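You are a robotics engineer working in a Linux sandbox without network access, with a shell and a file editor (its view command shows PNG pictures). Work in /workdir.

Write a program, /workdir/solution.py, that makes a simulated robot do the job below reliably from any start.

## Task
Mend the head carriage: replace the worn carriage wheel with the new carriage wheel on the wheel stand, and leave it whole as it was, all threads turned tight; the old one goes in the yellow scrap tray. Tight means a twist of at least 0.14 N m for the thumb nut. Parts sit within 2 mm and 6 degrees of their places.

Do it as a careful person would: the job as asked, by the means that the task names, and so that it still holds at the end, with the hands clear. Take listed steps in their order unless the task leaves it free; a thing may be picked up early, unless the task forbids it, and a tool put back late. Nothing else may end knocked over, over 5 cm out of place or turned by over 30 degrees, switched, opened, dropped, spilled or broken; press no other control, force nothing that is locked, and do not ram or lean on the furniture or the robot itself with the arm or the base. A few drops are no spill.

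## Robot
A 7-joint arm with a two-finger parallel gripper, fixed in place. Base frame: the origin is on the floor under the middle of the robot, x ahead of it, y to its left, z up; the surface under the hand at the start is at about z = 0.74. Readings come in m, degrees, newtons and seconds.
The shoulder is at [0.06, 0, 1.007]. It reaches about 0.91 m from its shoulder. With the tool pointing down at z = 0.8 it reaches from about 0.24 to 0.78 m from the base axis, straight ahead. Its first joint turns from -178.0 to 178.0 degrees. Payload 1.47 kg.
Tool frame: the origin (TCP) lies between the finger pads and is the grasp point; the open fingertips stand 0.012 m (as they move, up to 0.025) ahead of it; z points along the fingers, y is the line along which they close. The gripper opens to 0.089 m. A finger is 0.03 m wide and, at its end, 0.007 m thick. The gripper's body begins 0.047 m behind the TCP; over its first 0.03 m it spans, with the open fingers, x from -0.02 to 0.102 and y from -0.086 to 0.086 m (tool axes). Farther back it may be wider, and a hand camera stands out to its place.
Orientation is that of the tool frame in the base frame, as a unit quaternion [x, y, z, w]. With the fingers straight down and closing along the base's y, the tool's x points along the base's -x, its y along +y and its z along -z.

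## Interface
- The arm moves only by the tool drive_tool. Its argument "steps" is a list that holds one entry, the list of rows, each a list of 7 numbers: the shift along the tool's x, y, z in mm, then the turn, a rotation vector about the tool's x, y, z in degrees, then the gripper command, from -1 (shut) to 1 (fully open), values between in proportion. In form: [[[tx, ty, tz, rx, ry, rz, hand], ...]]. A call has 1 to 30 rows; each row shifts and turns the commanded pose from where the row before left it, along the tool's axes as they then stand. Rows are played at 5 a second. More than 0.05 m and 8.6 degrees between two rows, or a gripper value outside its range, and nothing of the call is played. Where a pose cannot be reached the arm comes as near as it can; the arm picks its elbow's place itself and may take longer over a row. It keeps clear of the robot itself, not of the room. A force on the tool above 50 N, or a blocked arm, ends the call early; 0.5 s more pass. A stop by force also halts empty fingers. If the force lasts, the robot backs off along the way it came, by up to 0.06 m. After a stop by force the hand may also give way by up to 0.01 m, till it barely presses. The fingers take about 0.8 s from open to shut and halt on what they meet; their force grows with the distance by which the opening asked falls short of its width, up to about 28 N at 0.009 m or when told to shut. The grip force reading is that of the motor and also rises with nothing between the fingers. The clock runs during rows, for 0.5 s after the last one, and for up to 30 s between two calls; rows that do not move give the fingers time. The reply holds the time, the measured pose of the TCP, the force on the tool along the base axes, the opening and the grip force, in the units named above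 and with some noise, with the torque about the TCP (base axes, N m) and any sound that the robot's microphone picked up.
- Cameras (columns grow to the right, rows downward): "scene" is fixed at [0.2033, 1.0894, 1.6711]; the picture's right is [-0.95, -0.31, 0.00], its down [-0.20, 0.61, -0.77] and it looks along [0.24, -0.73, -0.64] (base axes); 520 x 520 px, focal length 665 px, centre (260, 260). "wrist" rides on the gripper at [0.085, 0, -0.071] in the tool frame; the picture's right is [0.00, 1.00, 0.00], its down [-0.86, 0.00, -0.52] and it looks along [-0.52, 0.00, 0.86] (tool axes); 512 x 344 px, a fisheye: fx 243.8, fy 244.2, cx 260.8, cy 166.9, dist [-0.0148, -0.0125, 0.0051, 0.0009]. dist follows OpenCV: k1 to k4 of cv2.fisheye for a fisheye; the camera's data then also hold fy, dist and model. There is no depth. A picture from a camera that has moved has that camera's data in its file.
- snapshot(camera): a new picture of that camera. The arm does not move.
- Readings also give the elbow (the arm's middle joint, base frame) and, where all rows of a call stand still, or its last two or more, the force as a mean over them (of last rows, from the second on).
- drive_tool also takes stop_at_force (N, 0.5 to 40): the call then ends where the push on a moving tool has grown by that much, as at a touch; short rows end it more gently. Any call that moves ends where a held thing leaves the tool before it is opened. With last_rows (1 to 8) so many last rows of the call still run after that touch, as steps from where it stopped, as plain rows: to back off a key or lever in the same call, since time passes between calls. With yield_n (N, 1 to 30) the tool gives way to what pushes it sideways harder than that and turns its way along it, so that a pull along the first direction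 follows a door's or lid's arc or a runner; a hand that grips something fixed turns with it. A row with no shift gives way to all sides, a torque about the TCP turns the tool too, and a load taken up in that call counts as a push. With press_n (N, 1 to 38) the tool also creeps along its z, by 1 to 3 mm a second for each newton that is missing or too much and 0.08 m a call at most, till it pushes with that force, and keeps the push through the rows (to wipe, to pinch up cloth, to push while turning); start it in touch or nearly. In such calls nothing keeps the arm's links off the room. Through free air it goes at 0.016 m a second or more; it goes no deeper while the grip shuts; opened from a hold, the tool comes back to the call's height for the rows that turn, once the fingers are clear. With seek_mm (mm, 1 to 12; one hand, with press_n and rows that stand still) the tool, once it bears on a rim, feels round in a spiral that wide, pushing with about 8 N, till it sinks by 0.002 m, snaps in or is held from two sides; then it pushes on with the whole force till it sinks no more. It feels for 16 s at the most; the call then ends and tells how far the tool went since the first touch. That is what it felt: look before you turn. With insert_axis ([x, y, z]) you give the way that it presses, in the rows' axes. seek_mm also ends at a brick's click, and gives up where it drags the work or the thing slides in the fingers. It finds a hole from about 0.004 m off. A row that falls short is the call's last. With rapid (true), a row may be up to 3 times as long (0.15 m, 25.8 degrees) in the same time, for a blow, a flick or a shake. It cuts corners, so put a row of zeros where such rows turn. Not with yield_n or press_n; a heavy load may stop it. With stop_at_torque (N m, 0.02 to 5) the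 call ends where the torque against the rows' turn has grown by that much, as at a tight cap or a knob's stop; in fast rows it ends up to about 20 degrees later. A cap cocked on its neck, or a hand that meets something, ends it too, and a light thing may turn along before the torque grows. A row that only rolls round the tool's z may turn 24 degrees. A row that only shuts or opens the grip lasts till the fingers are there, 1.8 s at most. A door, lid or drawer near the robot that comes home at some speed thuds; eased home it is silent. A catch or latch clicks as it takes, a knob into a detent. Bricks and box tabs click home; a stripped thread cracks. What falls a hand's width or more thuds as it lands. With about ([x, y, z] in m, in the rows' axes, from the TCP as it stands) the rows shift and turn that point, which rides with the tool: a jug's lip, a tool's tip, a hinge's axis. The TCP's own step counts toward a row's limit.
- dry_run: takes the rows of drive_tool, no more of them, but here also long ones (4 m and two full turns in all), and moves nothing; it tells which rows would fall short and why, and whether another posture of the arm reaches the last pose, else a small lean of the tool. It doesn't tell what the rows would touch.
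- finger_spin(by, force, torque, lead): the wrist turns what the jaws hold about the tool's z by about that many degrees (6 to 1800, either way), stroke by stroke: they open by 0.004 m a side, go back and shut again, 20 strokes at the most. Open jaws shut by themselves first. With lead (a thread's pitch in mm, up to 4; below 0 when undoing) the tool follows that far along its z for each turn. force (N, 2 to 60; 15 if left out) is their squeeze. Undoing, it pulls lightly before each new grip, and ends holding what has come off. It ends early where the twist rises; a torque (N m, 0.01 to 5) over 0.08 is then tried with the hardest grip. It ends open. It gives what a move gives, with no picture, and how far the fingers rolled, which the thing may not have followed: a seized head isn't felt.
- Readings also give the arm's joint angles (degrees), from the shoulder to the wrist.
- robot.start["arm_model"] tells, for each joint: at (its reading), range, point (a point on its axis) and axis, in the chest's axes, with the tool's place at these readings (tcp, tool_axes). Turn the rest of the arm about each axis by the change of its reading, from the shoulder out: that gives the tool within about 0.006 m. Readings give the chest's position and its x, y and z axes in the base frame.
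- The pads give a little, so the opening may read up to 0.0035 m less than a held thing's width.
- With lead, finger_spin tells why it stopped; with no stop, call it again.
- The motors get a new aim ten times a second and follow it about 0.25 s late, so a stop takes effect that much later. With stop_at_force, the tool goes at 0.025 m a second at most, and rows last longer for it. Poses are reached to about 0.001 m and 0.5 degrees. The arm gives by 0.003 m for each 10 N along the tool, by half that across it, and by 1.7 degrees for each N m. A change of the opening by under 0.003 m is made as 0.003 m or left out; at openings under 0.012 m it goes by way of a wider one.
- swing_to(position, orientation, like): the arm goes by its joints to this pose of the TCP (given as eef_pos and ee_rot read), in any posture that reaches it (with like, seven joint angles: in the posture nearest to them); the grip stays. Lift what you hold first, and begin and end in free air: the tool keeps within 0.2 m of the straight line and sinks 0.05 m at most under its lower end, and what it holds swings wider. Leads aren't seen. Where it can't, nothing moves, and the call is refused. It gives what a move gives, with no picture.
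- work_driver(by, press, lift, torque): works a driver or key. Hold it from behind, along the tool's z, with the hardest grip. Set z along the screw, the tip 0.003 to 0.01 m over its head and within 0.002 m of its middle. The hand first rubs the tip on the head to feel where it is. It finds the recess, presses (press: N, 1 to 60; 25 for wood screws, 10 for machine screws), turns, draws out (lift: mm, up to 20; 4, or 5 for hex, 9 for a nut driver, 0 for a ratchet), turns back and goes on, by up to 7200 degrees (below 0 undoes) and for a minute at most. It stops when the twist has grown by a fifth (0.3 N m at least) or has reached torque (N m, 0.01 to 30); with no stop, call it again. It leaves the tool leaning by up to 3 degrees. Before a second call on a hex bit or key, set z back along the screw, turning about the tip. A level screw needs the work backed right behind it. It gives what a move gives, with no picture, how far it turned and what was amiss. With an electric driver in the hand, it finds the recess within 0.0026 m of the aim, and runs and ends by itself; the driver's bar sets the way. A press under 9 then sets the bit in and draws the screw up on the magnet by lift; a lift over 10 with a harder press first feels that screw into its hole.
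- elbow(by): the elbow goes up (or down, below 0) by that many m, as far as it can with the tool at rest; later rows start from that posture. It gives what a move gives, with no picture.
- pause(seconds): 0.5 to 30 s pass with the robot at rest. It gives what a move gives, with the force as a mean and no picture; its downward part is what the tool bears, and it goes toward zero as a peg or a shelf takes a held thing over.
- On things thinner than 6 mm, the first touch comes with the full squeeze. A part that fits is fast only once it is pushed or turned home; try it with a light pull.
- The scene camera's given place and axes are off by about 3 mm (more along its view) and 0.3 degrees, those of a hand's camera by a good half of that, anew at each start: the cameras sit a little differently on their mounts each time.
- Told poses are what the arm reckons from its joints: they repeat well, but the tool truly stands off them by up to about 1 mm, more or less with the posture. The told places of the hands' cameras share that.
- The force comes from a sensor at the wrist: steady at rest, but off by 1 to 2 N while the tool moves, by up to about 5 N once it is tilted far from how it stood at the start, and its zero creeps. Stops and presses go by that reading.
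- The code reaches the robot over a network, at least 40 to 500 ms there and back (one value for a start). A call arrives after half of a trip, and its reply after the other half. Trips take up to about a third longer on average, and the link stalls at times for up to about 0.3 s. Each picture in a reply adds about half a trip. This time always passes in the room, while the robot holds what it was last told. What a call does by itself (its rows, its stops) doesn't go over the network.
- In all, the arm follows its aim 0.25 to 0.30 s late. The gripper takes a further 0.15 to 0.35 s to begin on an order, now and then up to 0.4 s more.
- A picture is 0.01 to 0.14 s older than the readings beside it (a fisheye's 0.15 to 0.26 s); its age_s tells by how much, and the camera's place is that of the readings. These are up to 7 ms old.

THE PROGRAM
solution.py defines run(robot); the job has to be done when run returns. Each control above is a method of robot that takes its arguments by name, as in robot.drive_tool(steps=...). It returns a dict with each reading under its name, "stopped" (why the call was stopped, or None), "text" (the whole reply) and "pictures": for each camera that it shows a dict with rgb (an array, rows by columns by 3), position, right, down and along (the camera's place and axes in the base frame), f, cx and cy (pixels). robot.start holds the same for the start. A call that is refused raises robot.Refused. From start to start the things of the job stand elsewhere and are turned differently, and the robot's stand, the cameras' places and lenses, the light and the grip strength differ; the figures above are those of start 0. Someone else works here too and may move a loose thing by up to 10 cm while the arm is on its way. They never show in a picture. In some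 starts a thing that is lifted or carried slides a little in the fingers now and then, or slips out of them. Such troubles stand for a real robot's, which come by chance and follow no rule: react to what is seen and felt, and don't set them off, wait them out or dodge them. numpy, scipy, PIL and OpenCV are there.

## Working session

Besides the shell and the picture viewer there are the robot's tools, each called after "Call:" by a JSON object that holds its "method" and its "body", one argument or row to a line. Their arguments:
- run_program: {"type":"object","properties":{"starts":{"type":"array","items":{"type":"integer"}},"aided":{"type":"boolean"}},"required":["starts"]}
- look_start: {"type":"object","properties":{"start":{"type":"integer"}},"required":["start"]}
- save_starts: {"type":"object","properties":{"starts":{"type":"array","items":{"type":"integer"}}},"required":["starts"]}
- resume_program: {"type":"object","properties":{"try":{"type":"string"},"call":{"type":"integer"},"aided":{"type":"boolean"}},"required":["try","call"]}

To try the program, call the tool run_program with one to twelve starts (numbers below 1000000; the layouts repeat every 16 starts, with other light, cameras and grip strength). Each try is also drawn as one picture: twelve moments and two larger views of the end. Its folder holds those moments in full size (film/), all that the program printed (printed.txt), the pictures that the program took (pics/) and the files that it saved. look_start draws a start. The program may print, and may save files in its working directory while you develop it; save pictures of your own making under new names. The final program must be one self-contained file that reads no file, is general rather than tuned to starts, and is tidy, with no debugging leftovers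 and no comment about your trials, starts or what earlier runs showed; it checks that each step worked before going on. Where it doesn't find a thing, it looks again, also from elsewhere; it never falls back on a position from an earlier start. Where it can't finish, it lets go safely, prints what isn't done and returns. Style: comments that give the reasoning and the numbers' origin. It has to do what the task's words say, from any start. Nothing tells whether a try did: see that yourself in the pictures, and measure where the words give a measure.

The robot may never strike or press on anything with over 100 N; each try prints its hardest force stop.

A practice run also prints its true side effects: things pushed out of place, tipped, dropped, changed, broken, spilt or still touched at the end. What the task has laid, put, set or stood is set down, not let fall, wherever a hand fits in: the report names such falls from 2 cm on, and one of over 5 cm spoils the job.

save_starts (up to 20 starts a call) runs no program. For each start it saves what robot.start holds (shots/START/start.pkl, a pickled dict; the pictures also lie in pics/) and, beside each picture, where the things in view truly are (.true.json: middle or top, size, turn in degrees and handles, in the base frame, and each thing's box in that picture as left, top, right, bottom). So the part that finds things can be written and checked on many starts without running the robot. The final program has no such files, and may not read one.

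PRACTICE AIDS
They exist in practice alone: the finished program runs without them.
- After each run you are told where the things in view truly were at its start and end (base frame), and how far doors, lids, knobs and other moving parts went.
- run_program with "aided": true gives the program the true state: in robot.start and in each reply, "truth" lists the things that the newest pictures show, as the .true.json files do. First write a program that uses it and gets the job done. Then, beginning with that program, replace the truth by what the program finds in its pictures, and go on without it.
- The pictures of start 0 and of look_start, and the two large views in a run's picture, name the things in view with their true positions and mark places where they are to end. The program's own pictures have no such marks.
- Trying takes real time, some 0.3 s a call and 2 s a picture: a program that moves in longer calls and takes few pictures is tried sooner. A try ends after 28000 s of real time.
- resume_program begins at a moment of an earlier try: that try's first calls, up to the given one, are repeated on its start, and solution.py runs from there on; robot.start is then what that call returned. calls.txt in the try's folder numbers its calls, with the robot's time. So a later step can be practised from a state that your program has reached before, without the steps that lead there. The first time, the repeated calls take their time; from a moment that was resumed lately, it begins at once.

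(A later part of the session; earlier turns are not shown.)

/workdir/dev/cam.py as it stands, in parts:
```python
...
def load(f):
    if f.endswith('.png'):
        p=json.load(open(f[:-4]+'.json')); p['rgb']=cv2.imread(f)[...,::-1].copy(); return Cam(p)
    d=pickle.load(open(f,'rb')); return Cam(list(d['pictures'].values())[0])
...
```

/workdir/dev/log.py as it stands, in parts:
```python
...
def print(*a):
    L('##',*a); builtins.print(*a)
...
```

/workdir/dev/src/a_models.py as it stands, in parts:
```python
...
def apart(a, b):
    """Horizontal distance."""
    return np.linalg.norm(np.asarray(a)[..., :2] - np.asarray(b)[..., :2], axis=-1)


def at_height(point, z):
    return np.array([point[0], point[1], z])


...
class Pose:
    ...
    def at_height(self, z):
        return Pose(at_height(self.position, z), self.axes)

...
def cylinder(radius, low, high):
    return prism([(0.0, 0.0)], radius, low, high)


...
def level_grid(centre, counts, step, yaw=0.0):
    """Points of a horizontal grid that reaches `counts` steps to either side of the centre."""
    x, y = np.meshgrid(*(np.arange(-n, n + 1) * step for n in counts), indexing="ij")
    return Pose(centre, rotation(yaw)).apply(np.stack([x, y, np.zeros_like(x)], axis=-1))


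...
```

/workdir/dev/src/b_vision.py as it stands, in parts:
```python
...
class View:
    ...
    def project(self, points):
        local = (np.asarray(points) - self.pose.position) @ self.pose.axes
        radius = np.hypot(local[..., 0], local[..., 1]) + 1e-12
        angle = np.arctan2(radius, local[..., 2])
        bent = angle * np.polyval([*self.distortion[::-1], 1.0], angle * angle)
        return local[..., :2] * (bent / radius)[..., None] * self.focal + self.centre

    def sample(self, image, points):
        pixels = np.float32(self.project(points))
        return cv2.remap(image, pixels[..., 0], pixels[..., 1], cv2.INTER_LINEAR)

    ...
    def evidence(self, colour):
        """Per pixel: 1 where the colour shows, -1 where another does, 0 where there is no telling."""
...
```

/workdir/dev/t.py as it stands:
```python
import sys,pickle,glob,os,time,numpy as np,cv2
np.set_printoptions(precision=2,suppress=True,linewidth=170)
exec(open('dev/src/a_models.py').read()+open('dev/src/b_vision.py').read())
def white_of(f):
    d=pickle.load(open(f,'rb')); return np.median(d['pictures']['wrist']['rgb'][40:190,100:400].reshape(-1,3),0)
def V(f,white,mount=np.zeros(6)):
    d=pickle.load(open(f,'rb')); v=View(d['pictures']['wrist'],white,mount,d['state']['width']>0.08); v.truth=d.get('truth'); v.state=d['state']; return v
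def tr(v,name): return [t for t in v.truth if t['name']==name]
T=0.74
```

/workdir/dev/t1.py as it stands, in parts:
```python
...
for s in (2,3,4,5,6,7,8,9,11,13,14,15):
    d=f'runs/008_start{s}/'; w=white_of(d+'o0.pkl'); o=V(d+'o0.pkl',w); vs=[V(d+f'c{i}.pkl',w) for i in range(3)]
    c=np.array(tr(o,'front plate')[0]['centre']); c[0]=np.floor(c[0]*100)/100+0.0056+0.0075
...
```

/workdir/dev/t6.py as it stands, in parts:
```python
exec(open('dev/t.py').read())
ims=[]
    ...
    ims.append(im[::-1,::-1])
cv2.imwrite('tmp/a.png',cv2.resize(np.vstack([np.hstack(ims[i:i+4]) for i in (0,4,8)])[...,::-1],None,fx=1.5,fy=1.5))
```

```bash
    def in_tray(self, position):
        x, y, z = self.tray.inverse().apply(position)
        return abs(x) < 0.044 and abs(y) < 0.054 and z < 0.02


EOF
cat > dev/src/e_hands.py <<'EOF'
# -------------------------------------------------------------------------- finding and handling

FINGER_ROOM = 0.010           # by which the fingers open wider than a part
PITCH_RANGE = (-60.0, 17.0)   # beyond it the wrist or the camera meets the table


def grasp_options(part):
    """Ways to grip a part, as (cost, the part's pose, the hand's pose); cost 0 for a straight grip."""
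    pose, options = part.pose, []
    if part.kind is PLATE:
        # Across the block. Closing pads straighten a roll, so half of it is enough for the hand.
        for turn in (0, 180):
            yaw, pitch, roll = angles_of(pose.axes @ rotation(turn))
            for lean, share in ((0, 1.0), (0, 0.5), (-20, 1.0)):
                axes = rotation(yaw, min(pitch + lean, PITCH_RANGE[1]), share * roll)
                options.append((turn / 60 + abs(lean) / 10 + 1 - share, pose.axes, axes))
    elif 22 <= pose.tilt < 150:
        # A nut on its side is best taken with its top to the camera, from where the hand can tip it up.
        top = heading(pose.axes[:, 2])
        options = [(cost, rotation(top, pose.tilt), rotation(top + turn))
                   for cost, turn in ((0.5, 0), (2, 180), (4, 90), (4, -90))]
    else:
        # Round parts. A lean adds reach, and for an upturned nut it adds to the way it can be tipped.
        leans = ((0.5, PITCH_RANGE[1]), (2, 0)) if pose.tilt >= 150 else ((0, 0), (2, -20))
        options = [(cost, rotation(yaw, 180 * (pose.tilt >= 150)), rotation(yaw, lean))
                   for cost, lean in leans for yaw in range(-170, 171, 10)]
    # The pads are wider than the parts, so close to something else they have to grip off centre.
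    return [(cost + abs(shift) * 300, Pose(pose.position, own), Pose(pose.position + shift * axes[:, 0], axes))
            for cost, own, axes in options for shift in (0.0, -0.007, 0.007)]


class Hands:
    """Finds, picks up, carries and sets down the parts."""

    def __init__(self, robot):
        self.robot = robot
        self.arm = Arm(robot)
        self.bench = Bench(0.74)    # the table's stated height, until it has been touched
        self.white = None
        self.mount = np.zeros(6)
        self.overview = None
        self.held = None
        self.grip = None            # the held part's pose in the hand

    # ---- looking

    def view(self):
        picture = self.robot.snapshot(camera="wrist")["pictures"]["wrist"]
        if self.white is None:      # the middle of the first picture is mostly table
            self.white = np.median(picture["rgb"][80:190, 100:420].reshape(-1, 3), axis=0)
        return View(picture, self.white, self.mount, self.arm.opening == WIDE_OPEN)

    def travel(self, goal, opening):
        """Take the empty hand to the pose, passing 20 mm over the carriage's highest point."""
        arm, safe = self.arm, self.bench.table + 0.075
        if arm.aim.z < safe - 0.002:
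            arm.move(arm.aim.at_height(safe), step=0.02)
        arm.opening = opening
        arm.move(*([goal.at_height(safe)] if goal.z < safe else []), goal)

    def chart_table(self):
        """Look straight down from 0.39 m, which shows the table from 0.2 m before the carriage on."""
        centre = self.bench.carriage.position
        axes = rotation(bearing(centre), -25)
        pose = Pose(at_height(centre - 0.15 * rotation(bearing(centre))[:, 0], self.bench.table + 0.27), axes)
        self.travel(pose, WIDE_OPEN)
        if self.arm.twisted:
            self.arm.swing(pose)
            self.arm.move(pose)
        self.overview = self.view()
        self.bench.chart(self.overview)

    def viewpoints(self, place):
        """Up to three poses in reach that look down on the place from sides at least 60 degrees apart."""
        heights, options, chosen = self.bench.heights(None), [], []
        for turn in range(-120, 121, 20):
            level = rotation(bearing(place) + turn)
            for lean in (0, -15):
                # The camera then stands 0.18 m high and 55 mm off the place.
                position = at_height(place - (0.03 + lean * 0.0018) * level[:, 0], self.bench.table + 0.09)
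                pose = Pose(position, level @ rotation(0, lean))
                options.append((self.bench.crowding(heights, pose, 0.03) + abs(turn) / 100 - lean / 5, pose))
        for _, pose in sorted(options, key=lambda option: option[0]):
            if all(abs(pose.yaw - other.yaw) > 55 for other in chosen) and self.arm.reaches(pose):
                chosen.append(pose)
                yield pose
                if len(chosen) == 3:
                    return

    def view_from(self, pose, part=None):
        self.travel(pose, WIDE_OPEN)
        view = self.view()
        self.ignore_others(view, part)
        return view

    def ignore_others(self, view, part):
        for other in self.bench.parts:
            if part is not None and other is not part and other.kind is part.kind and not other.lost:
                view.ignore(other)

    def places_to_search(self, part):
        """Where the part was last; where the overview hints at it; then all round, as far as it may roll."""
        last = part.pose.position
        yield last
        self.chart_table()
        self.ignore_others(self.overview, part)
        hint = part.kind if part.kind is not WHEEL or part.worn else STAND
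        hints = self.overview.candidates(hint, at_height(last, self.bench.table + 0.008), 0.2)
        ring = level_grid(last, (2, 2), 0.1).reshape(-1, 3)
        for place in hints + sorted(ring, key=lambda place: apart(place, last))[1:21]:
            if self.bench.safe_to_visit(place):
                yield place

    def locate(self, part):
        """Find the part, and with it how it lies."""
        table, tried = self.bench.table, []
        for centre in self.places_to_search(part):
            viewpoint = next(self.viewpoints(centre), None)
            if viewpoint is None:
                continue
            view = self.view_from(viewpoint, part)
            places = [place for z in (0.008, 0.02)
                      for place in view.candidates(part.kind, at_height(centre, table + z), 0.12)]
            for place in sorted(places, key=lambda place: apart(place, part.pose.position)):
                if any(apart(place, other) < 0.015 for other in tried) or not self.bench.safe_to_visit(place):
                    continue
                tried.append(place)
                views = [self.view_from(pose, part) for pose in self.viewpoints(place)]
                pose = fit_part(views, part.kind, place, table) if len(views) > 1 else None
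                if pose is None or (part.kind is WHEEL and part.worn != (
                        np.median([view.tyre_shade(pose.position) for view in views]) > WORN_SHADE)):
                    continue
                self.record(part, pose)
                return
        raise Mishap(f"the {part.name} is nowhere to be seen")

    def record(self, part, pose):
        """Take over a measured pose; a part that lies flat on something known gets that exact height."""
        table = self.bench.table
        rests = [table - part.kind.bottom]
        if apart(pose.position, part.seat.position) < 0.003:
            rests = [part.seat.z]
        elif part.kind is WHEEL and apart(pose.position, self.bench.carriage.position) > CARRIAGE_RADIUS:
            rests.append(table + WHEEL_ON_STAND)
        rests = [z for z in rests if abs(z - pose.z) < 0.0025 and pose.tilt < 6]
        part.pose = Pose(at_height(pose.position, rests[0]), rotation(pose.yaw)) if rests else pose
        part.level, part.lost = bool(rests), False

    # ---- gripping

    def choose_grasp(self, part):
        """The least crowded grasp in reach; also whether it holds the part straight and in its middle."""
        heights, ranked = self.bench.heights(part), []
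        for cost, own, hand in grasp_options(part):
            blocked = sum(abs(wrap(2 * (hand.yaw - yaw))) < 70 for yaw in part.blocked_yaws)
            ranked.append((cost + self.bench.crowding(heights, hand, part.kind.width + FINGER_ROOM)
                           + 5 * blocked + abs(wrap(hand.yaw - bearing(hand.position))) / 200, cost, own, hand))
        for _, cost, own, hand in sorted(ranked, key=lambda option: option[0]):
            if self.arm.reaches(hand.shifted(0.05 * UP), hand):
                part.pose = own
                return hand, cost == 0 and part.level
        raise GiveUp(f"the {part.name} is out of reach")

    def reach_for(self, part, hand, opening):
        """Put the open fingers round the part, after a last look from 30 mm off."""
        arm = self.arm
        self.travel(hand.shifted(0.03 * hand.axes[:, 2]), opening)
        if part.pose.tilt < 6 and not (part.kind is WHEEL and part.seated):  # a stud hides a wheel's mark
            found = self.view().find_mark(part.kind, part.pose)
            if found is None and part.level:
                part.seated = False
                raise Mishap(f"the {part.name} is no longer where it was")
            if found is not None and part.level:
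                hand = hand.shifted(found - part.pose.position)
                part.pose = Pose(found, part.pose.axes)
        arm.settle(hand.shifted(0.02 * hand.axes[:, 2]))
        if arm.feel(hand, 0.002, 5):
            if np.linalg.norm(arm.hand.position - hand.position) > 0.004:
                part.blocked_yaws.append(hand.yaw)
                raise Mishap(f"the fingers met something beside the {part.name}")
            arm.move(arm.hand.shifted(0.0012 * UP))  # closing fingers must not scrape

    def close_on(self, part):
        arm = self.arm
        arm.fingers(SHUT)
        if arm.empty:
            part.seated = False
            raise Mishap(f"the fingers missed the {part.name}")
        self.held, arm.holding = part, True
        part.seated, part.blocked_yaws = False, []
        # The pads centre the part between them and square it up.
        grip = arm.hand.inverse() @ part.pose
        yaw, pitch, roll = angles_of(grip.axes)
        self.grip = Pose(grip.position * [1, 0, 1], rotation(90 * round(yaw / 90), pitch, 180 * round(roll / 180)))

    def seen_grip(self):
        """The held part's pose in the hand as the camera sees it, taking its height to be unchanged."""
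        found = self.view().find_mark(self.held.kind, self.arm.hand @ self.grip)
        return None if found is None else Pose(self.arm.hand.inverse().apply(found), self.grip.axes)

    def pick_up(self, part):
        """Grip the part; True if it is held so straight, and is so well seen, that it can be fitted."""
        hand, straight = self.choose_grasp(part)
        self.reach_for(part, hand, part.kind.width + FINGER_ROOM)
        self.close_on(part)
        if not straight or abs(self.arm.reading["width"] - part.kind.width) > 0.003:
            return False
        self.grip = Pose(self.grip.position)
        seen = self.seen_grip()
        self.grip = seen or self.grip
        return seen is not None

    # ---- carrying

    def carry_over(self, hand):
        """Lift the held part straight up, no higher than the way needs, and take it to above the pose."""
        arm, part = self.arm, self.held
        outline = self.grip.apply(part.kind.points * [1, 1, 0] + part.kind.bottom * UP)
        points = np.vstack([outline, self.grip.apply(part.kind.points), hand_points(part.kind.width)])
        z = max(self.bench.clear_height(self.bench.heights(part), arm.aim, hand, points), hand.z + 0.006)
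        if arm.aim.z < z and arm.feel(arm.aim.at_height(z), 0.003, 12):
            raise Mishap(f"the {part.name} is stuck")
        arm.move(hand.at_height(max(z, arm.aim.z)), step=0.02)

    def let_go(self):
        part, self.held = self.held, None
        part.pose = self.arm.hand @ self.grip
        self.arm.fingers(part.kind.width + FINGER_ROOM)

    def set_down(self, hand):
        """Lower the held part until it rests, which it should with the hand at about this pose."""
        arm = self.arm
        # Fast while well clear, then at 5 mm a second, so that the stop comes within about a millimetre.
        if arm.feel(hand.shifted(0.008 * UP), 0.004, 4):
            self.bench.occupy(hand.position)
            raise Mishap("something stands in the way")
        if not arm.feel(hand.shifted(-0.012 * UP), 0.001, 3):
            raise Mishap("there is nothing to set the part down on")
        self.let_go()

    def resting_pose(self, spot, axes, floor):
        """The hand's pose at which the held part, or else a finger, touches the floor at the spot."""
        points = np.vstack([self.grip.apply(self.held.kind.points), hand_points(self.held.kind.width)])
        return Pose(at_height(spot - axes @ self.grip.position, floor - (points @ axes.T)[:, 2].min()), axes)

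    def park(self):
        """Set the held part down on a free spot close by, as upright as the hand can turn it."""
        bench, part, options = self.bench, self.held, []
        heights = bench.heights(part)
        own_yaw, own_pitch, own_roll = angles_of(self.grip.axes)
        # The pitch that undoes the part's tilt; a nut that is tipped to within 40 degrees falls upright.
        wanted = -np.degrees(np.arctan2(self.grip.axes[0, 2], self.grip.axes[2, 2]))
        pitch = np.clip(-abs(wanted) if abs(wanted) > 150 else wanted, *PITCH_RANGE)
        here = self.arm.hand
        for spot in bench.free_spots(part.kind.radius + (0.02 if part.kind is PLATE else 0.03), here.position, part):
            for yaw in range(-135, 136, 15):
                hand = self.resting_pose(spot, rotation(bearing(spot) + yaw, pitch), bench.table)
                # It should end turned so that it is easy to take again. A hand that leans far is
                # best turned sideways, where it does not fold the wrist against the forearm.
                turned = abs(wrap(hand.yaw + 180 * (abs(own_yaw) > 135 > abs(own_roll)) - bench.carriage.yaw))
                awkward = abs(abs(yaw) - 90) / 30 if pitch < -30 else turned / 200
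                options.append((bench.crowding(heights, hand, part.kind.width + FINGER_ROOM) + awkward
                                + 20 * apart(spot, here.position), hand))
        for _, hand in sorted(options, key=lambda option: option[0]):
            if self.arm.reaches(hand.shifted(0.05 * UP), hand):
                self.carry_over(hand)
                self.set_down(hand)
                return
        raise GiveUp(f"there is no room to put the {part.name} down")

    def free_hand(self):
        """After a mishap: put down what is still held, or note where it was lost."""
        for _ in range(4):
            if self.held is None or not self.arm.holding:
                break
            try:
                self.park()
            except Mishap as mishap:
                print(f"Putting it down: {mishap}.")
        if self.held is not None:
            self.held.lost = True
            self.let_go()
        elif self.arm.opening == SHUT:
            self.arm.fingers(NUT.width + FINGER_ROOM)


EOF
cat > dev/src/f_job.py <<'EOF'
# --------------------------------------------------------------------------------------- job

STROKE = 60             # degrees; any further and a finger meets the block on the plate
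STROKE_FEED = 0.0001    # a little less than the thread's 0.8 mm a turn, which the pads make up
STROKE_OPENING = 0.031  # just clear of the nut
MOST_TURNS = 10         # a nut takes a good six
TIGHT = 0.2             # N m; the task asks for 0.14, the reading is good to 0.03, the pads slip at 0.35
ROUNDS = 10             # of looking and acting, for each step


class Job(Hands):
    """The steps of the repair."""

    def __init__(self, robot):
        super().__init__(robot)
        self.nuts, self.plate, self.old_wheel, self.new_wheel = [], None, None, None

    def steps(self):
        """Each step returns True once it has seen that it is done, and is called again until then."""
        numbers = range(len(STUDS))
        return [("find the carriage", self.find_carriage),
                *((f"take off thumb nut {n + 1}", partial(self.take_off_nut, n)) for n in numbers),
                ("take off the front plate", self.take_off_plate),
                ("tell the worn wheel from the others", self.find_wheels),
                ("put the worn wheel in the scrap tray", self.scrap_old_wheel),
                ("fit the new wheel", lambda: self.put_on(self.new_wheel)),
                ("put the front plate back", lambda: self.put_on(self.plate)),
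                *((f"screw thumb nut {n + 1} tight", partial(self.put_on_nut, n)) for n in numbers[::-1]),
                ("see that the worn wheel is still in the tray", self.scrap_old_wheel)]

    def achieve(self, step):
        trouble, charted = "it does not come right", self.plate is None
        for _ in range(ROUNDS):
            try:
                if not charted:
                    self.chart_table()
                    charted = True
                if step():
                    return
            except Mishap as mishap:
                print(f"Trying again: {mishap}.")
                trouble, charted = str(mishap), self.plate is None
                self.free_hand()
        raise GiveUp(trouble)

    # ---- getting to know the carriage

    def sight_carriage(self):
        """Look over the table ahead, then to either side; the arm keeps short of anything tall."""
        table = self.bench.table
        for direction, distance in ((5, 0.42), (5, 0.32), (40, 0.42), (-35, 0.42)):
            ahead = rotation(direction)[:, 0]
            pose = Pose(at_height(SHOULDER + distance * ahead, table + 0.25), rotation(direction, -35))
            self.arm.swing(pose)
            self.arm.move(pose)
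            view = self.view()
            for place in view.candidates(PLATE, at_height(pose.position + 0.2 * ahead, table + 0.033), 0.25):
                plate = fit_level([view], PLATE, at_height(place, table + PLATE_SEAT), table)
                if plate is not None:
                    return plate
        raise GiveUp("the carriage is not in sight")

    def touch_table(self):
        """One camera cannot tell the table's height to a millimetre, but the fingertips can."""
        bench, arm = self.bench, self.arm
        for spot in bench.free_spots(0.05, bench.carriage.position - 0.1 * rotation(bearing(
                bench.carriage.position))[:, 0]):
            pose = Pose(spot, rotation(bearing(spot)))
            self.travel(pose.shifted(0.025 * UP), STROKE_OPENING)
            if arm.feel(pose.shifted(-0.025 * UP), 0.001, 3):
                bench.table = arm.hand.z - FINGERTIP
                return
        raise Mishap("the table was not felt")

    def find_carriage(self):
        bench = self.bench
        if bench.carriage is not None:
            self.chart_table()      # a repeat: first get clear of the table
        bench.carriage = self.sight_carriage()
        self.chart_table()
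        self.touch_table()
        place = at_height(bench.carriage.position, bench.table + PLATE_SEAT)
        views = [self.view_from(pose) for pose in self.viewpoints(place)]
        rough = fit_level(views, PLATE, place, bench.table) if len(views) > 1 else None
        if rough is None:
            raise Mishap("the carriage is not where it seemed to be")
        self.mount, bench.carriage = fit_mount(views, rough)
        self.plate = Part("front plate", PLATE, bench.carriage, bench.carriage)
        for stud in bench.carriage.apply(STUDS):
            nut, wheel = (Pose(at_height(stud, bench.table + z)) for z in (NUT_SEAT, WHEEL_SEAT))
            self.nuts.append(Part("thumb nut", NUT, nut, nut))
            bench.parts.append(Part("wheel", WHEEL, wheel, wheel))
        bench.parts += [self.plate, *self.nuts]
        return True

    def find_wheels(self):
        """The worn wheel has the grey tyre; the new one is on the green stand nearest to the carriage."""
        bench = self.bench
        wheels = [part for part in bench.parts if part.kind is WHEEL]
        stands = [place for place in self.overview.candidates(
            STAND, at_height(bench.carriage.position, bench.table + 0.004), 0.4) if bench.safe_to_visit(place)]
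        views = [self.view_from(pose) for pose in self.viewpoints(bench.carriage.position)]
        shades = [np.median([view.tyre_shade(wheel.pose.position) for view in views]) for wheel in wheels]
        if max(shades) < 1.5 * np.median(shades):
            raise Mishap("no wheel looks more worn than the others")
        self.old_wheel = wheels[np.argmax(shades)]
        self.old_wheel.name, self.old_wheel.worn = "worn wheel", True
        # Without a stand in sight, the search starts from the carriage.
        place = min(stands, key=lambda place: apart(place, bench.carriage.position), default=bench.carriage.position)
        seat = Pose(at_height(self.nuts[np.argmax(shades)].seat.position, self.old_wheel.seat.z),
                    self.nuts[np.argmax(shades)].seat.axes)
        self.new_wheel = Part("new wheel", WHEEL, Pose(at_height(place, bench.table + WHEEL_ON_STAND)), seat,
                              seated=False)
        bench.parts.append(self.new_wheel)
        return True

    # ---- threads

    def stroke_start(self, nut):
        """The hand's attitude at the anticlockwise end of a stroke.

        In mid stroke the fingers stand square to the line from the nut to the block, which keeps
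        them clear of it; of the two ways round, the one nearer to the arm's bearing is in reach.
        """
        line = heading(nut.seat.position - self.bench.carriage.position)
        middle = bearing(nut.seat.position) + wrap(2 * (line - bearing(nut.seat.position))) / 2
        return rotation(middle + STROKE / 2)

    def strokes(self, direction):
        """Rows for half a turn, clockwise for direction 1: open, go back, shut, turn; three times."""
        row, turn = self.arm.row, direction * STROKE / 3
        self.arm.opening, self.arm.holding = SHUT, False
        return 3 * ([row(opening=STROKE_OPENING)] + 3 * [row(0.0, -turn, STROKE_OPENING)]
                    + [row(), row(direction * STROKE_FEED, turn)] + 2 * [row(0.0, turn)])

    def comes_off(self):
        """Pull the gripped nut by 3 mm: if its thread still holds, the arm gives instead, with 5 to 10 N."""
        arm = self.arm
        start = arm.hand.z
        arm.play([arm.row(-0.003), arm.row(), arm.row()])
        if arm.hand.z - start > 0.0015:
            return True
        arm.play([arm.row(0.003)])
        return False

    def on_stud(self, nut):
        return (apart(nut.pose.position, nut.seat.position) < 0.003 and nut.pose.tilt < 6
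                and nut.pose.z > nut.seat.z - 0.003)

    def reach_for_nut(self, nut):
        """Centre the open fingers on a nut that is on its stud."""
        untouched = nut.seated
        nut.pose = Pose(at_height(nut.seat.position, nut.pose.z), self.stroke_start(nut))
        self.reach_for(nut, nut.pose, STROKE_OPENING)
        if untouched:
            # Seen from the very pose in which the nut will come back, the camera's errors cancel then.
            found = self.view().find_mark(NUT, nut.pose)
            nut.seat = nut.pose = Pose(nut.pose.position if found is None else found, nut.pose.axes)
            self.arm.settle(nut.pose)
        nut.seated = False

    def unscrew(self, nut):
        """Turn the nut until it comes off; it is then held. Turns beyond the thread's end do no harm."""
        arm = self.arm
        for _ in range(MOST_TURNS):
            nut.pose = arm.hand
            if not arm.play(self.strokes(-1)) or not arm.play(self.strokes(-1)) or arm.empty:
                raise Mishap("the thumb nut got away from the fingers")
            # Straight after an undoing stroke, since the least turn back would catch the thread again.
            self.held, self.grip, arm.holding = nut, Pose(np.zeros(3)), True
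            if self.comes_off():
                return
            self.held, arm.holding = None, False
        raise Mishap("the thumb nut does not come off")

    def start_thread(self, nut):
        """Set the held nut on the tip of its stud and give it its first turn."""
        arm = self.arm
        tip = nut.seat.at_height(self.bench.table + STUD_TIP - NUT.bottom) @ self.grip.inverse()
        self.aim_at(tip)
        if not arm.feel(tip.shifted(-0.004 * UP), 0.0005, 4):
            raise Mishap("the thumb nut missed its stud")
        # Slowly, so that a crossed thread is felt before it is forced.
        if not arm.play(10 * [arm.row(0.0, STROKE / 10)], stop_at_torque=0.1):
            arm.move(arm.hand.shifted(np.zeros(3)))
        if self.comes_off():
            raise Mishap("the thread did not catch")
        self.held = None
        arm.fingers(STROKE_OPENING)
        nut.pose = Pose(at_height(nut.seat.position, tip.z - 0.001), nut.seat.axes)
        arm.settle(nut.pose)

    def nut_is_down(self, nut):
        """From beside the open fingers the camera looks at 45 degrees, so height shows as a shift."""
        self.arm.settle(nut.seat)
        found = self.view().find_mark(NUT, nut.seat, 0.009)
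        if found is None:
            raise Mishap("the thumb nut is not on its stud")
        return apart(found, nut.seat.position) < 0.0012

    def screw_down(self, nut):
        """Run the nut down from the stroke's anticlockwise end until it bears; True if it is then home."""
        arm = self.arm
        arm.play([arm.row(0.0, STROKE / 3)] * 3)
        for _ in range(2 * MOST_TURNS):
            if not arm.play(self.strokes(1), stop_at_torque=0.1):
                break
            if arm.empty:
                raise Mishap("the thumb nut got away from the fingers")
            if arm.aim.z < nut.seat.z - 0.001:
                arm.play([arm.row(-0.001)])
        arm.fingers(STROKE_OPENING)
        return self.nut_is_down(nut)

    def tighten(self):
        """Turn on by degrees until the twist, read at rest, is enough."""
        arm = self.arm
        arm.play(2 * [arm.row()])
        zero = arm.reading["wrist_torque"][2]
        arm.fingers(SHUT)
        twist = 0.0
        if not arm.play((STROKE - 12) * [arm.row(0.0, 1.0)], stop_at_torque=0.6 * TIGHT):
            for _ in range(12):
                arm.play([arm.row(0.0, 1.0), arm.row()])
                twist = arm.reading["wrist_torque"][2] - zero
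                if twist >= TIGHT:
                    break
        arm.fingers(STROKE_OPENING)
        return twist

    # ---- the steps

    def lies_aside(self, part):
        return part.level and (apart(part.pose.position, self.bench.carriage.position)
                               > CARRIAGE_RADIUS + part.kind.radius)

    def take_off_nut(self, number):
        nut = self.nuts[number]
        if not nut.seated:
            self.locate(nut)
        if self.lies_aside(nut):
            return True
        if self.on_stud(nut):
            self.reach_for_nut(nut)
            self.unscrew(nut)
        else:
            self.pick_up(nut)
        self.park()
        return False

    def take_off_plate(self):
        plate = self.plate
        untouched = plate.seated
        if not untouched:
            self.locate(plate)
        if self.lies_aside(plate):
            return True
        if self.pick_up(plate) and untouched:
            plate.seat = Pose(self.arm.hand.apply(self.grip.position), plate.seat.axes)
        self.park()
        return False

    def scrap_old_wheel(self):
        bench, wheel = self.bench, self.old_wheel
        if bench.tray is None:
            raise Mishap("the scrap tray is not in sight")
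        if not wheel.seated:
            self.locate(wheel)
            bench.tray = bench.find_tray(self.view(), wheel.pose.position, 0.06) or bench.tray
            if bench.in_tray(wheel.pose.position):
                return True
        self.pick_up(wheel)
        for _ in range(3):
            heights, tray = bench.heights(wheel), bench.tray
            hand = min((self.resting_pose(tray.position, rotation(bearing(tray.position) + turn, lean),
                                          bench.table + TRAY_FLOOR) for turn in range(-90, 91, 30)
                        for lean in [-angles_of(self.grip.axes)[1]]),
                       key=lambda hand: bench.crowding(heights, hand, WHEEL.width + FINGER_ROOM)
                       + abs(hand.yaw - bearing(hand.position)) / 200)
            self.carry_over(hand)
            # The tray may have been moved since the overview.
            bench.tray = bench.find_tray(self.view(), tray.position, 0.15)
            if bench.tray is None:
                break
            if apart(bench.tray.position, tray.position) < 0.012:
                self.set_down(hand)
                return False
        raise Mishap("the scrap tray is no longer where it was")

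    def aim_at(self, hand):
        """Bring the held part exactly over its place, provided that it has not slid in the fingers."""
        self.carry_over(hand)
        seen = self.seen_grip()
        if seen is None or np.linalg.norm(seen.position - self.grip.position) > 0.0008:
            raise Mishap(f"the {self.held.name} has slid in the fingers")
        self.arm.settle(hand.at_height(self.arm.aim.z))

    def put_on(self, part):
        """Slide the wheel or the plate down the studs."""
        arm = self.arm
        self.locate(part)
        if part.level and apart(part.pose.position, part.seat.position) < 0.003 and (
                part.kind is WHEEL or abs(wrap(part.pose.yaw - part.seat.yaw)) < 5):
            part.pose, part.seated = part.seat, True
            return True
        if not self.pick_up(part):
            self.park()
            return False
        # The holes have half a millimetre of play, which at the plate's apex is under a degree.
        for turn in (0.0, 0.8, -0.8):
            hand = part.seat @ Pose(np.zeros(3), rotation(turn)) @ self.grip.inverse()
            self.aim_at(hand)
            arm.feel(hand.shifted(-0.003 * UP), 0.001, 5)
            for _ in range(2):
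                if arm.hand.z - hand.z > 0.0015:
                    arm.play(5 * [arm.row()], press_n=8, seek_mm=4)
            if arm.hand.z - hand.z <= 0.0015:
                self.let_go()
                return False
        raise Mishap(f"the {part.name} does not go onto the studs")

    def put_on_nut(self, number):
        nut = self.nuts[number]
        self.locate(nut)
        if self.on_stud(nut):
            self.reach_for_nut(nut)
        elif self.pick_up(nut):
            self.start_thread(nut)
        else:
            self.park()
            return False
        # A stop short of the plate may be chance; a second one means that the thread is crossed.
        if not (self.screw_down(nut) or self.screw_down(nut)):
            self.unscrew(nut)
            raise Mishap("the thumb nut does not run down")
        nut.pose, nut.seated = nut.seat, True
        for _ in range(3):
            twist = self.tighten()
            if self.nut_is_down(nut) and twist >= TIGHT:
                print(f"Thumb nut {number + 1} holds {twist:.2f} N m.")
                return True
        raise Mishap("the thumb nut does not get tight")

    def withdraw(self):
        """Put down whatever is held and take the hand well clear."""
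        try:
            self.free_hand()
        except (Mishap, GiveUp, self.robot.Refused):
            if self.held is not None:
                self.arm.feel(self.arm.aim.at_height(self.bench.table), 0.002, 3)
                self.let_go()
        self.arm.play(self.arm.rows_through([self.arm.aim.at_height(self.bench.table + 0.2)], 0.02))


def run(robot):
    job = Job(robot)
    steps = job.steps()
    try:
        while steps:
            job.achieve(steps[0][1])
            steps.pop(0)
        print("The new wheel is in, the carriage is whole and tight, the worn wheel is in the tray.")
    except (GiveUp, Mishap, robot.Refused) as reason:
        print(f"Stopped: {reason}. Not done: {'; '.join(name for name, _ in steps)}.")
    job.withdraw()
EOF
sed -i 's/^from scipy.optimize import/from scipy import ndimage\nfrom scipy.optimize import/' dev/src/a_models.py
cat > dev/log.py <<'EOF'


# ================= development logging (not part of the program)
import pickle, time, traceback, builtins
np.set_printoptions(precision=4, suppress=True, linewidth=200)
_f=None
def L(*a):
    global _f
    if _f is None: _f=open('log.txt','w')
    _f.write(' '.join(str(x) for x in a)+'\n'); _f.flush()
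def print(*a):
    L('##',*a); builtins.print(*a)
def ps(p): return None if p is None else '%s %s'%(p.position,np.round(angles_of(p.axes),1))
class Proxy:
    def __init__(s,r): s.r=r; s.start=r.start; s.Refused=r.Refused; s.n=0; s.calls=0; s.last=r.start; s.job=None; s.truth=None
    def __getattr__(s,name):
        def call(**kw):
            rep=getattr(s.r,name)(**kw); s.calls+=1
            if 'truth' in rep: s.truth=rep['truth']
            if name=='dry_run':
                if 'would fall short' in rep: L('      dry',rep['would fall short'][:90])
            elif name=='snapshot':
                s.n+=1; j=s.job
                pickle.dump({'pictures':rep['pictures'],'truth':rep.get('truth'),'state':{k:v for k,v in s.last.items() if k not in('pictures','truth')},'white':j.white,'mount':j.mount},open('s%03d.pkl'%s.n,'wb'))
                L('      snap',s.n,'call',s.calls)
            else:
                s.last=rep
                h=Pose(np.array(rep['eef_pos']),Rotation.from_quat(rep['ee_rot']).as_matrix())@TOOL_IN_HAND.inverse()
                o={k:v for k,v in kw.items() if k not in('steps','position','orientation','like')}
                L('      %s%s'%(name[:5],len(kw['steps'][0]) if 'steps' in kw else ''),'c%d'%s.calls,'t%.0f'%rep['time'],ps(h),'F',rep['force'],'Tz',rep['wrist_torque'][2],'w',rep['width'],'j',[round(rep['joint angles'][i]) for i in(2,4,6)],o or '',(rep['stopped'] or '')[:70])
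            return rep
        return call
def _trace(cls,name,post=None):
    f=getattr(cls,name)
    def g(self,*a,**k):
        L('>',name,*[x.name if isinstance(x,Part) else ps(x) if isinstance(x,Pose) else x for x in a]); t=time.process_time()
        r=f(self,*a,**k)
        if post or r is not None: L('<',name,ps(r) if isinstance(r,Pose) else r if not post else post(self,r,*a),'cpu %.1f'%(time.process_time()-t))
        return r
    setattr(cls,name,g)
def _tr(self,part):
    nm={'worn wheel':'worn carriage wheel','new wheel':'carriage wheel'}.get(part.name,part.name)
    ts=[t for t in self.robot.truth or [] if t['name']==nm]
    if not ts: return ''
    t=min(ts,key=lambda t:apart(t['centre'],part.pose.position)); return 'TRUE %s yaw %s tilt %s'%(t['centre'],t['yaw'],t['tilt'])
_trace(Hands,'locate',lambda s,r,p:'%s level %s %s'%(ps(p.pose),p.level,_tr(s,p)))
_trace(Hands,'choose_grasp',lambda s,r,p:'%s %s'%(ps(r[0]),r[1]))
_trace(Hands,'chart_table',lambda s,r:'tray %s'%ps(s.bench.tray))
_trace(Job,'find_carriage',lambda s,r:'%s table %.4f mount %s white %s'%(ps(s.bench.carriage),s.bench.table,s.mount*1000,s.white))
_trace(Job,'reach_for_nut',lambda s,r,p:'seat %s'%ps(p.seat))
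for n in 'pick_up seen_grip carry_over set_down park free_hand'.split(): _trace(Hands,n)
for n in 'sight_carriage find_wheels comes_off unscrew start_thread nut_is_down screw_down tighten take_off_nut take_off_plate scrap_old_wheel aim_at put_on put_on_nut withdraw'.split(): _trace(Job,n)
_init=Job.__init__
def _i(self,robot): robot.job=self; _init(self,robot)
Job.__init__=_i
_run=run
def run(robot):
    p=Proxy(robot)
    try: _run(p)
    except Exception: L(traceback.format_exc()); builtins.print('CRASH',traceback.format_exc()[-400:])
    L('END t',p.last['time'],'calls',p.calls,'snaps',p.n)
EOF
cat > dev/build.sh <<'EOF'
#!/bin/bash
cd /workdir; cat dev/src/[a-f]_*.py > dev/final.py
if [ "$1" = final ]; then cp dev/final.py solution.py; else cat dev/final.py dev/log.py $1 > solution.py; fi
python3 -c "import ast;ast.parse(open('solution.py').read())" && python3 -c "exec(open('solution.py').read())" && wc -l dev/final.py
EOF
chmod +x dev/build.sh; dev/build.sh; python3 -m pyflakes dev/final.py 2>&1 | head; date
```

```text
2 [(8, (0, 2))] 0.74 [  1.    4.6 -12. ] -89.96184905699039 0.4
3 [(10, (0, 2)), (444, (-69, 500))] 0.67 [  0.05   5.44 -12.  ] -90.11315803845292 0.6
4 [(10, None), (440, None), (198, (-16, 210))] 0.57 [  1.     5.93 -12.  ] -90.05283686513106 0.8
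5 [(8, (0, 1)), (439, None)] 0.75 [ -0.47   1.87 -12.  ] -90.20973257029188 0.6
6 [(8, (0, 3)), (440, None)] 0.65 [ -0.28   6.01 -12.  ] -89.65580136765885 0.6
7 [(8, (0, 3)), (439, None)] 0.73 [ -1.32   6.11 -12.  ] -90.1274508030642 0.6
8 [(8, (0, 1))] 0.70 [ -1.54   1.45 -12.  ] -90.11527389933065 0.6
9 [(10, None), (440, None)] 0.34 [  2.56   2.6  -12.  ] -90.28694450670484 0.9
11 [(10, None), (438, None)] 0.43 [  0.28   5.23 -12.  ] -89.66958152460178 0.8
13 [(10, (0, 3)), (440, None)] 0.77 [  0.08   4.54 -12.  ] -89.84983007768069 0.8
14 [(10, (0, 2)), (440, (-64, 504))] 0.80 [  1.48   3.66 -12.  ] -90.12243831499504 0.8
15 [(8, (0, 1)), (444, None)] 0.63 [  0.09   0.59 -12.  ] -70.94742410279177 1.0
1329 dev/final.py
python3.13: No module named pyflakes
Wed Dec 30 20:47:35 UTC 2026
```

```bash
cd /workdir && cat > dev/t2.py <<'EOF'
exec(open('dev/t.py').read())
rows=[]
for s in (9,11,4,2):
    d=f'runs/008_start{s}/'; w=white_of(d+'o0.pkl'); o=V(d+'o0.pkl',w)
    c=np.array(tr(o,'front plate')[0]['centre']); u=np.int32(o.project(c)); sl=np.s_[u[1]-45:u[1]+45,u[0]-45:u[0]+45]
    ev=lambda k:np.uint8((o.evidence(k)[sl]+1)*127)[...,None].repeat(3,2)
    rows.append(np.vstack([o.raw[sl],ev('red'),ev('gold')]))
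    hsv=cv2.cvtColor(o.rgb,cv2.COLOR_RGB2HSV)
    for q in ([0.028,0,0],[0.02,0.016,0],[-0.012,0,0]):
        p=np.int32(o.project(at_height(c+q,0.7735))); print(s,w,o.raw[p[1],p[0]],hsv[p[1],p[0]])
cv2.imwrite('tmp/a.png',cv2.resize(np.hstack(rows)[...,::-1],None,fx=3.5,fy=3.5,interpolation=cv2.INTER_NEAREST))
EOF
python3 dev/t2.py
```

```text
9 [172. 187. 178.] [240  99  90] [1.6  0.64 1.4 ]
9 [172. 187. 178.] [220  71  50] [5.94 0.78 1.28]
9 [172. 187. 178.] [219  60  47] [3.38 0.79 1.27]
11 [136. 137. 125.] [205  52  40] [3.01 0.79 1.51]
11 [136. 137. 125.] [171  41  29] [3.94 0.82 1.26]
11 [136. 137. 125.] [154  34  23] [4.06 0.84 1.13]
4 [152. 150. 142.] [223  61  52] [2.21 0.75 1.47]
4 [152. 150. 142.] [198  50  38] [3.81 0.79 1.3 ]
4 [152. 150. 142.] [178  41  31] [3.47 0.81 1.17]
2 [172. 165. 146.] [254  89  74] [2.01 0.66 1.48]
2 [172. 165. 146.] [241  64  41] [5.73 0.8  1.4 ]
2 [172. 165. 146.] [219  48  34] [3.35 0.82 1.27]
```

View /workdir/tmp/a.png

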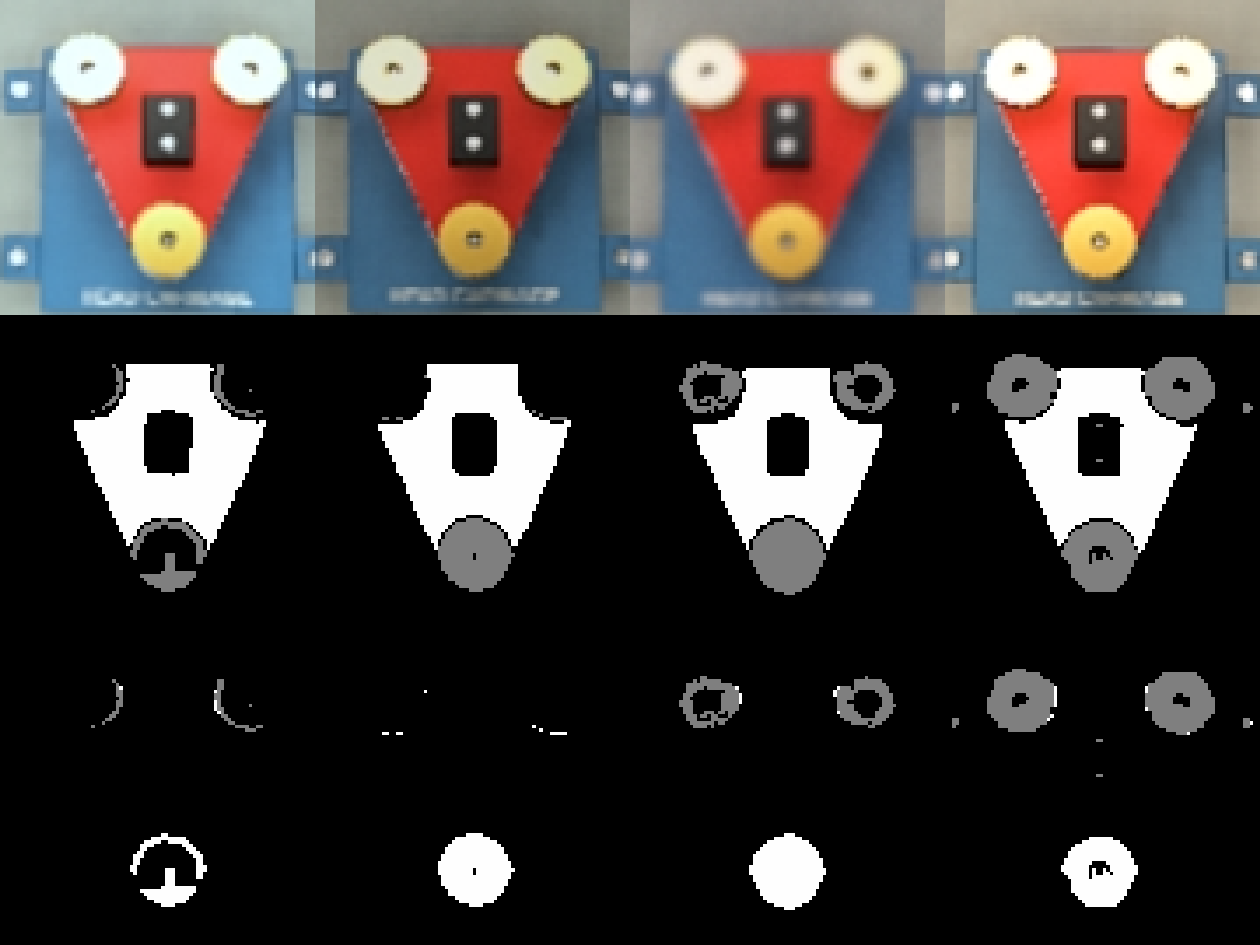

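```bash
cd /workdir && cat > dev/t2.py <<'EOF'
exec(open('dev/t.py').read())
mounts=pickle.load(open('tmp/mounts.pkl','rb'))
N=[];Y=[]
for s in (2,3,4,5,6,7,8,9,11,13,14,15):
    w=white_of(f'runs/008_start{s}/o0.pkl')
    for f in glob.glob(f'runs/008_start{s}/*.pkl')+glob.glob(f'runs/012_start{s}/*look.pkl')+glob.glob(f'runs/012_start{s}/w0_tray.pkl'):
        v=V(f,w,mounts[s]); hsv=cv2.cvtColor(cv2.GaussianBlur(v.rgb,(0,0),0.8),cv2.COLOR_RGB2HSV)
        for t in tr(v,'thumb nut'):
            pts=[at_height(t['centre'],t['foot_top_z'][1])+cylinder(0.007,0,0)]
            if v.sample(v.seen,pts).min()>0.9 and apart(t['centre'],v.pose.position)<0.12: N.append(np.median(v.sample(hsv,pts)[0],0))
        for t in tr(v,'scrap tray'):
            pts=level_grid(at_height(t['centre'],0.744),(3,3),0.01); ok=v.sample(v.seen,pts)>0.9
            Y+=list(v.sample(hsv,pts)[ok])
for nm,A in (('nut',np.array(N)),('tray',np.array(Y))):
    for lo,hi in ((0,.4),(.4,.7),(.7,1),(1,1.15),(1.15,1.3),(1.3,1.4),(1.4,2)):
        a=A[(A[:,2]>=lo)&(A[:,2]<hi)]
        if len(a): print(nm,lo,hi,len(a),'hue',np.percentile(a[:,0],[2,50,98]),'sat',np.percentile(a[:,1],[2,50,98]))
EOF
python3 dev/t2.py
```

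```text
nut 0.4 0.7 53 hue [38.16 38.62 39.21] sat [0.71 0.74 0.78]
nut 0.7 1 51 hue [37.86 38.36 39.3 ] sat [0.68 0.71 0.74]
nut 1 1.15 3 hue [39.5  40.34 40.73] sat [0.66 0.67 0.67]
nut 1.15 1.3 12 hue [38.98 40.9  48.99] sat [0.48 0.65 0.67]
nut 1.3 1.4 22 hue [ 40.32  42.63 300.88] sat [0.04 0.62 0.66]
nut 1.4 2 32 hue [ 36.14  60.83 265.46] sat [0.03 0.15 0.65]
tray 0.4 0.7 51 hue [47.21 47.91 48.63] sat [0.76 0.78 0.8 ]
tray 0.7 1 492 hue [46.61 47.9  48.68] sat [0.71 0.76 0.8 ]
tray 1 1.15 1383 hue [47.01 48.22 49.01] sat [0.71 0.75 0.79]
tray 1.15 1.3 996 hue [47.62 48.41 49.06] sat [0.71 0.75 0.78]
tray 1.3 1.4 7 hue [48.31 48.68 48.88] sat [0.76 0.76 0.78]
```

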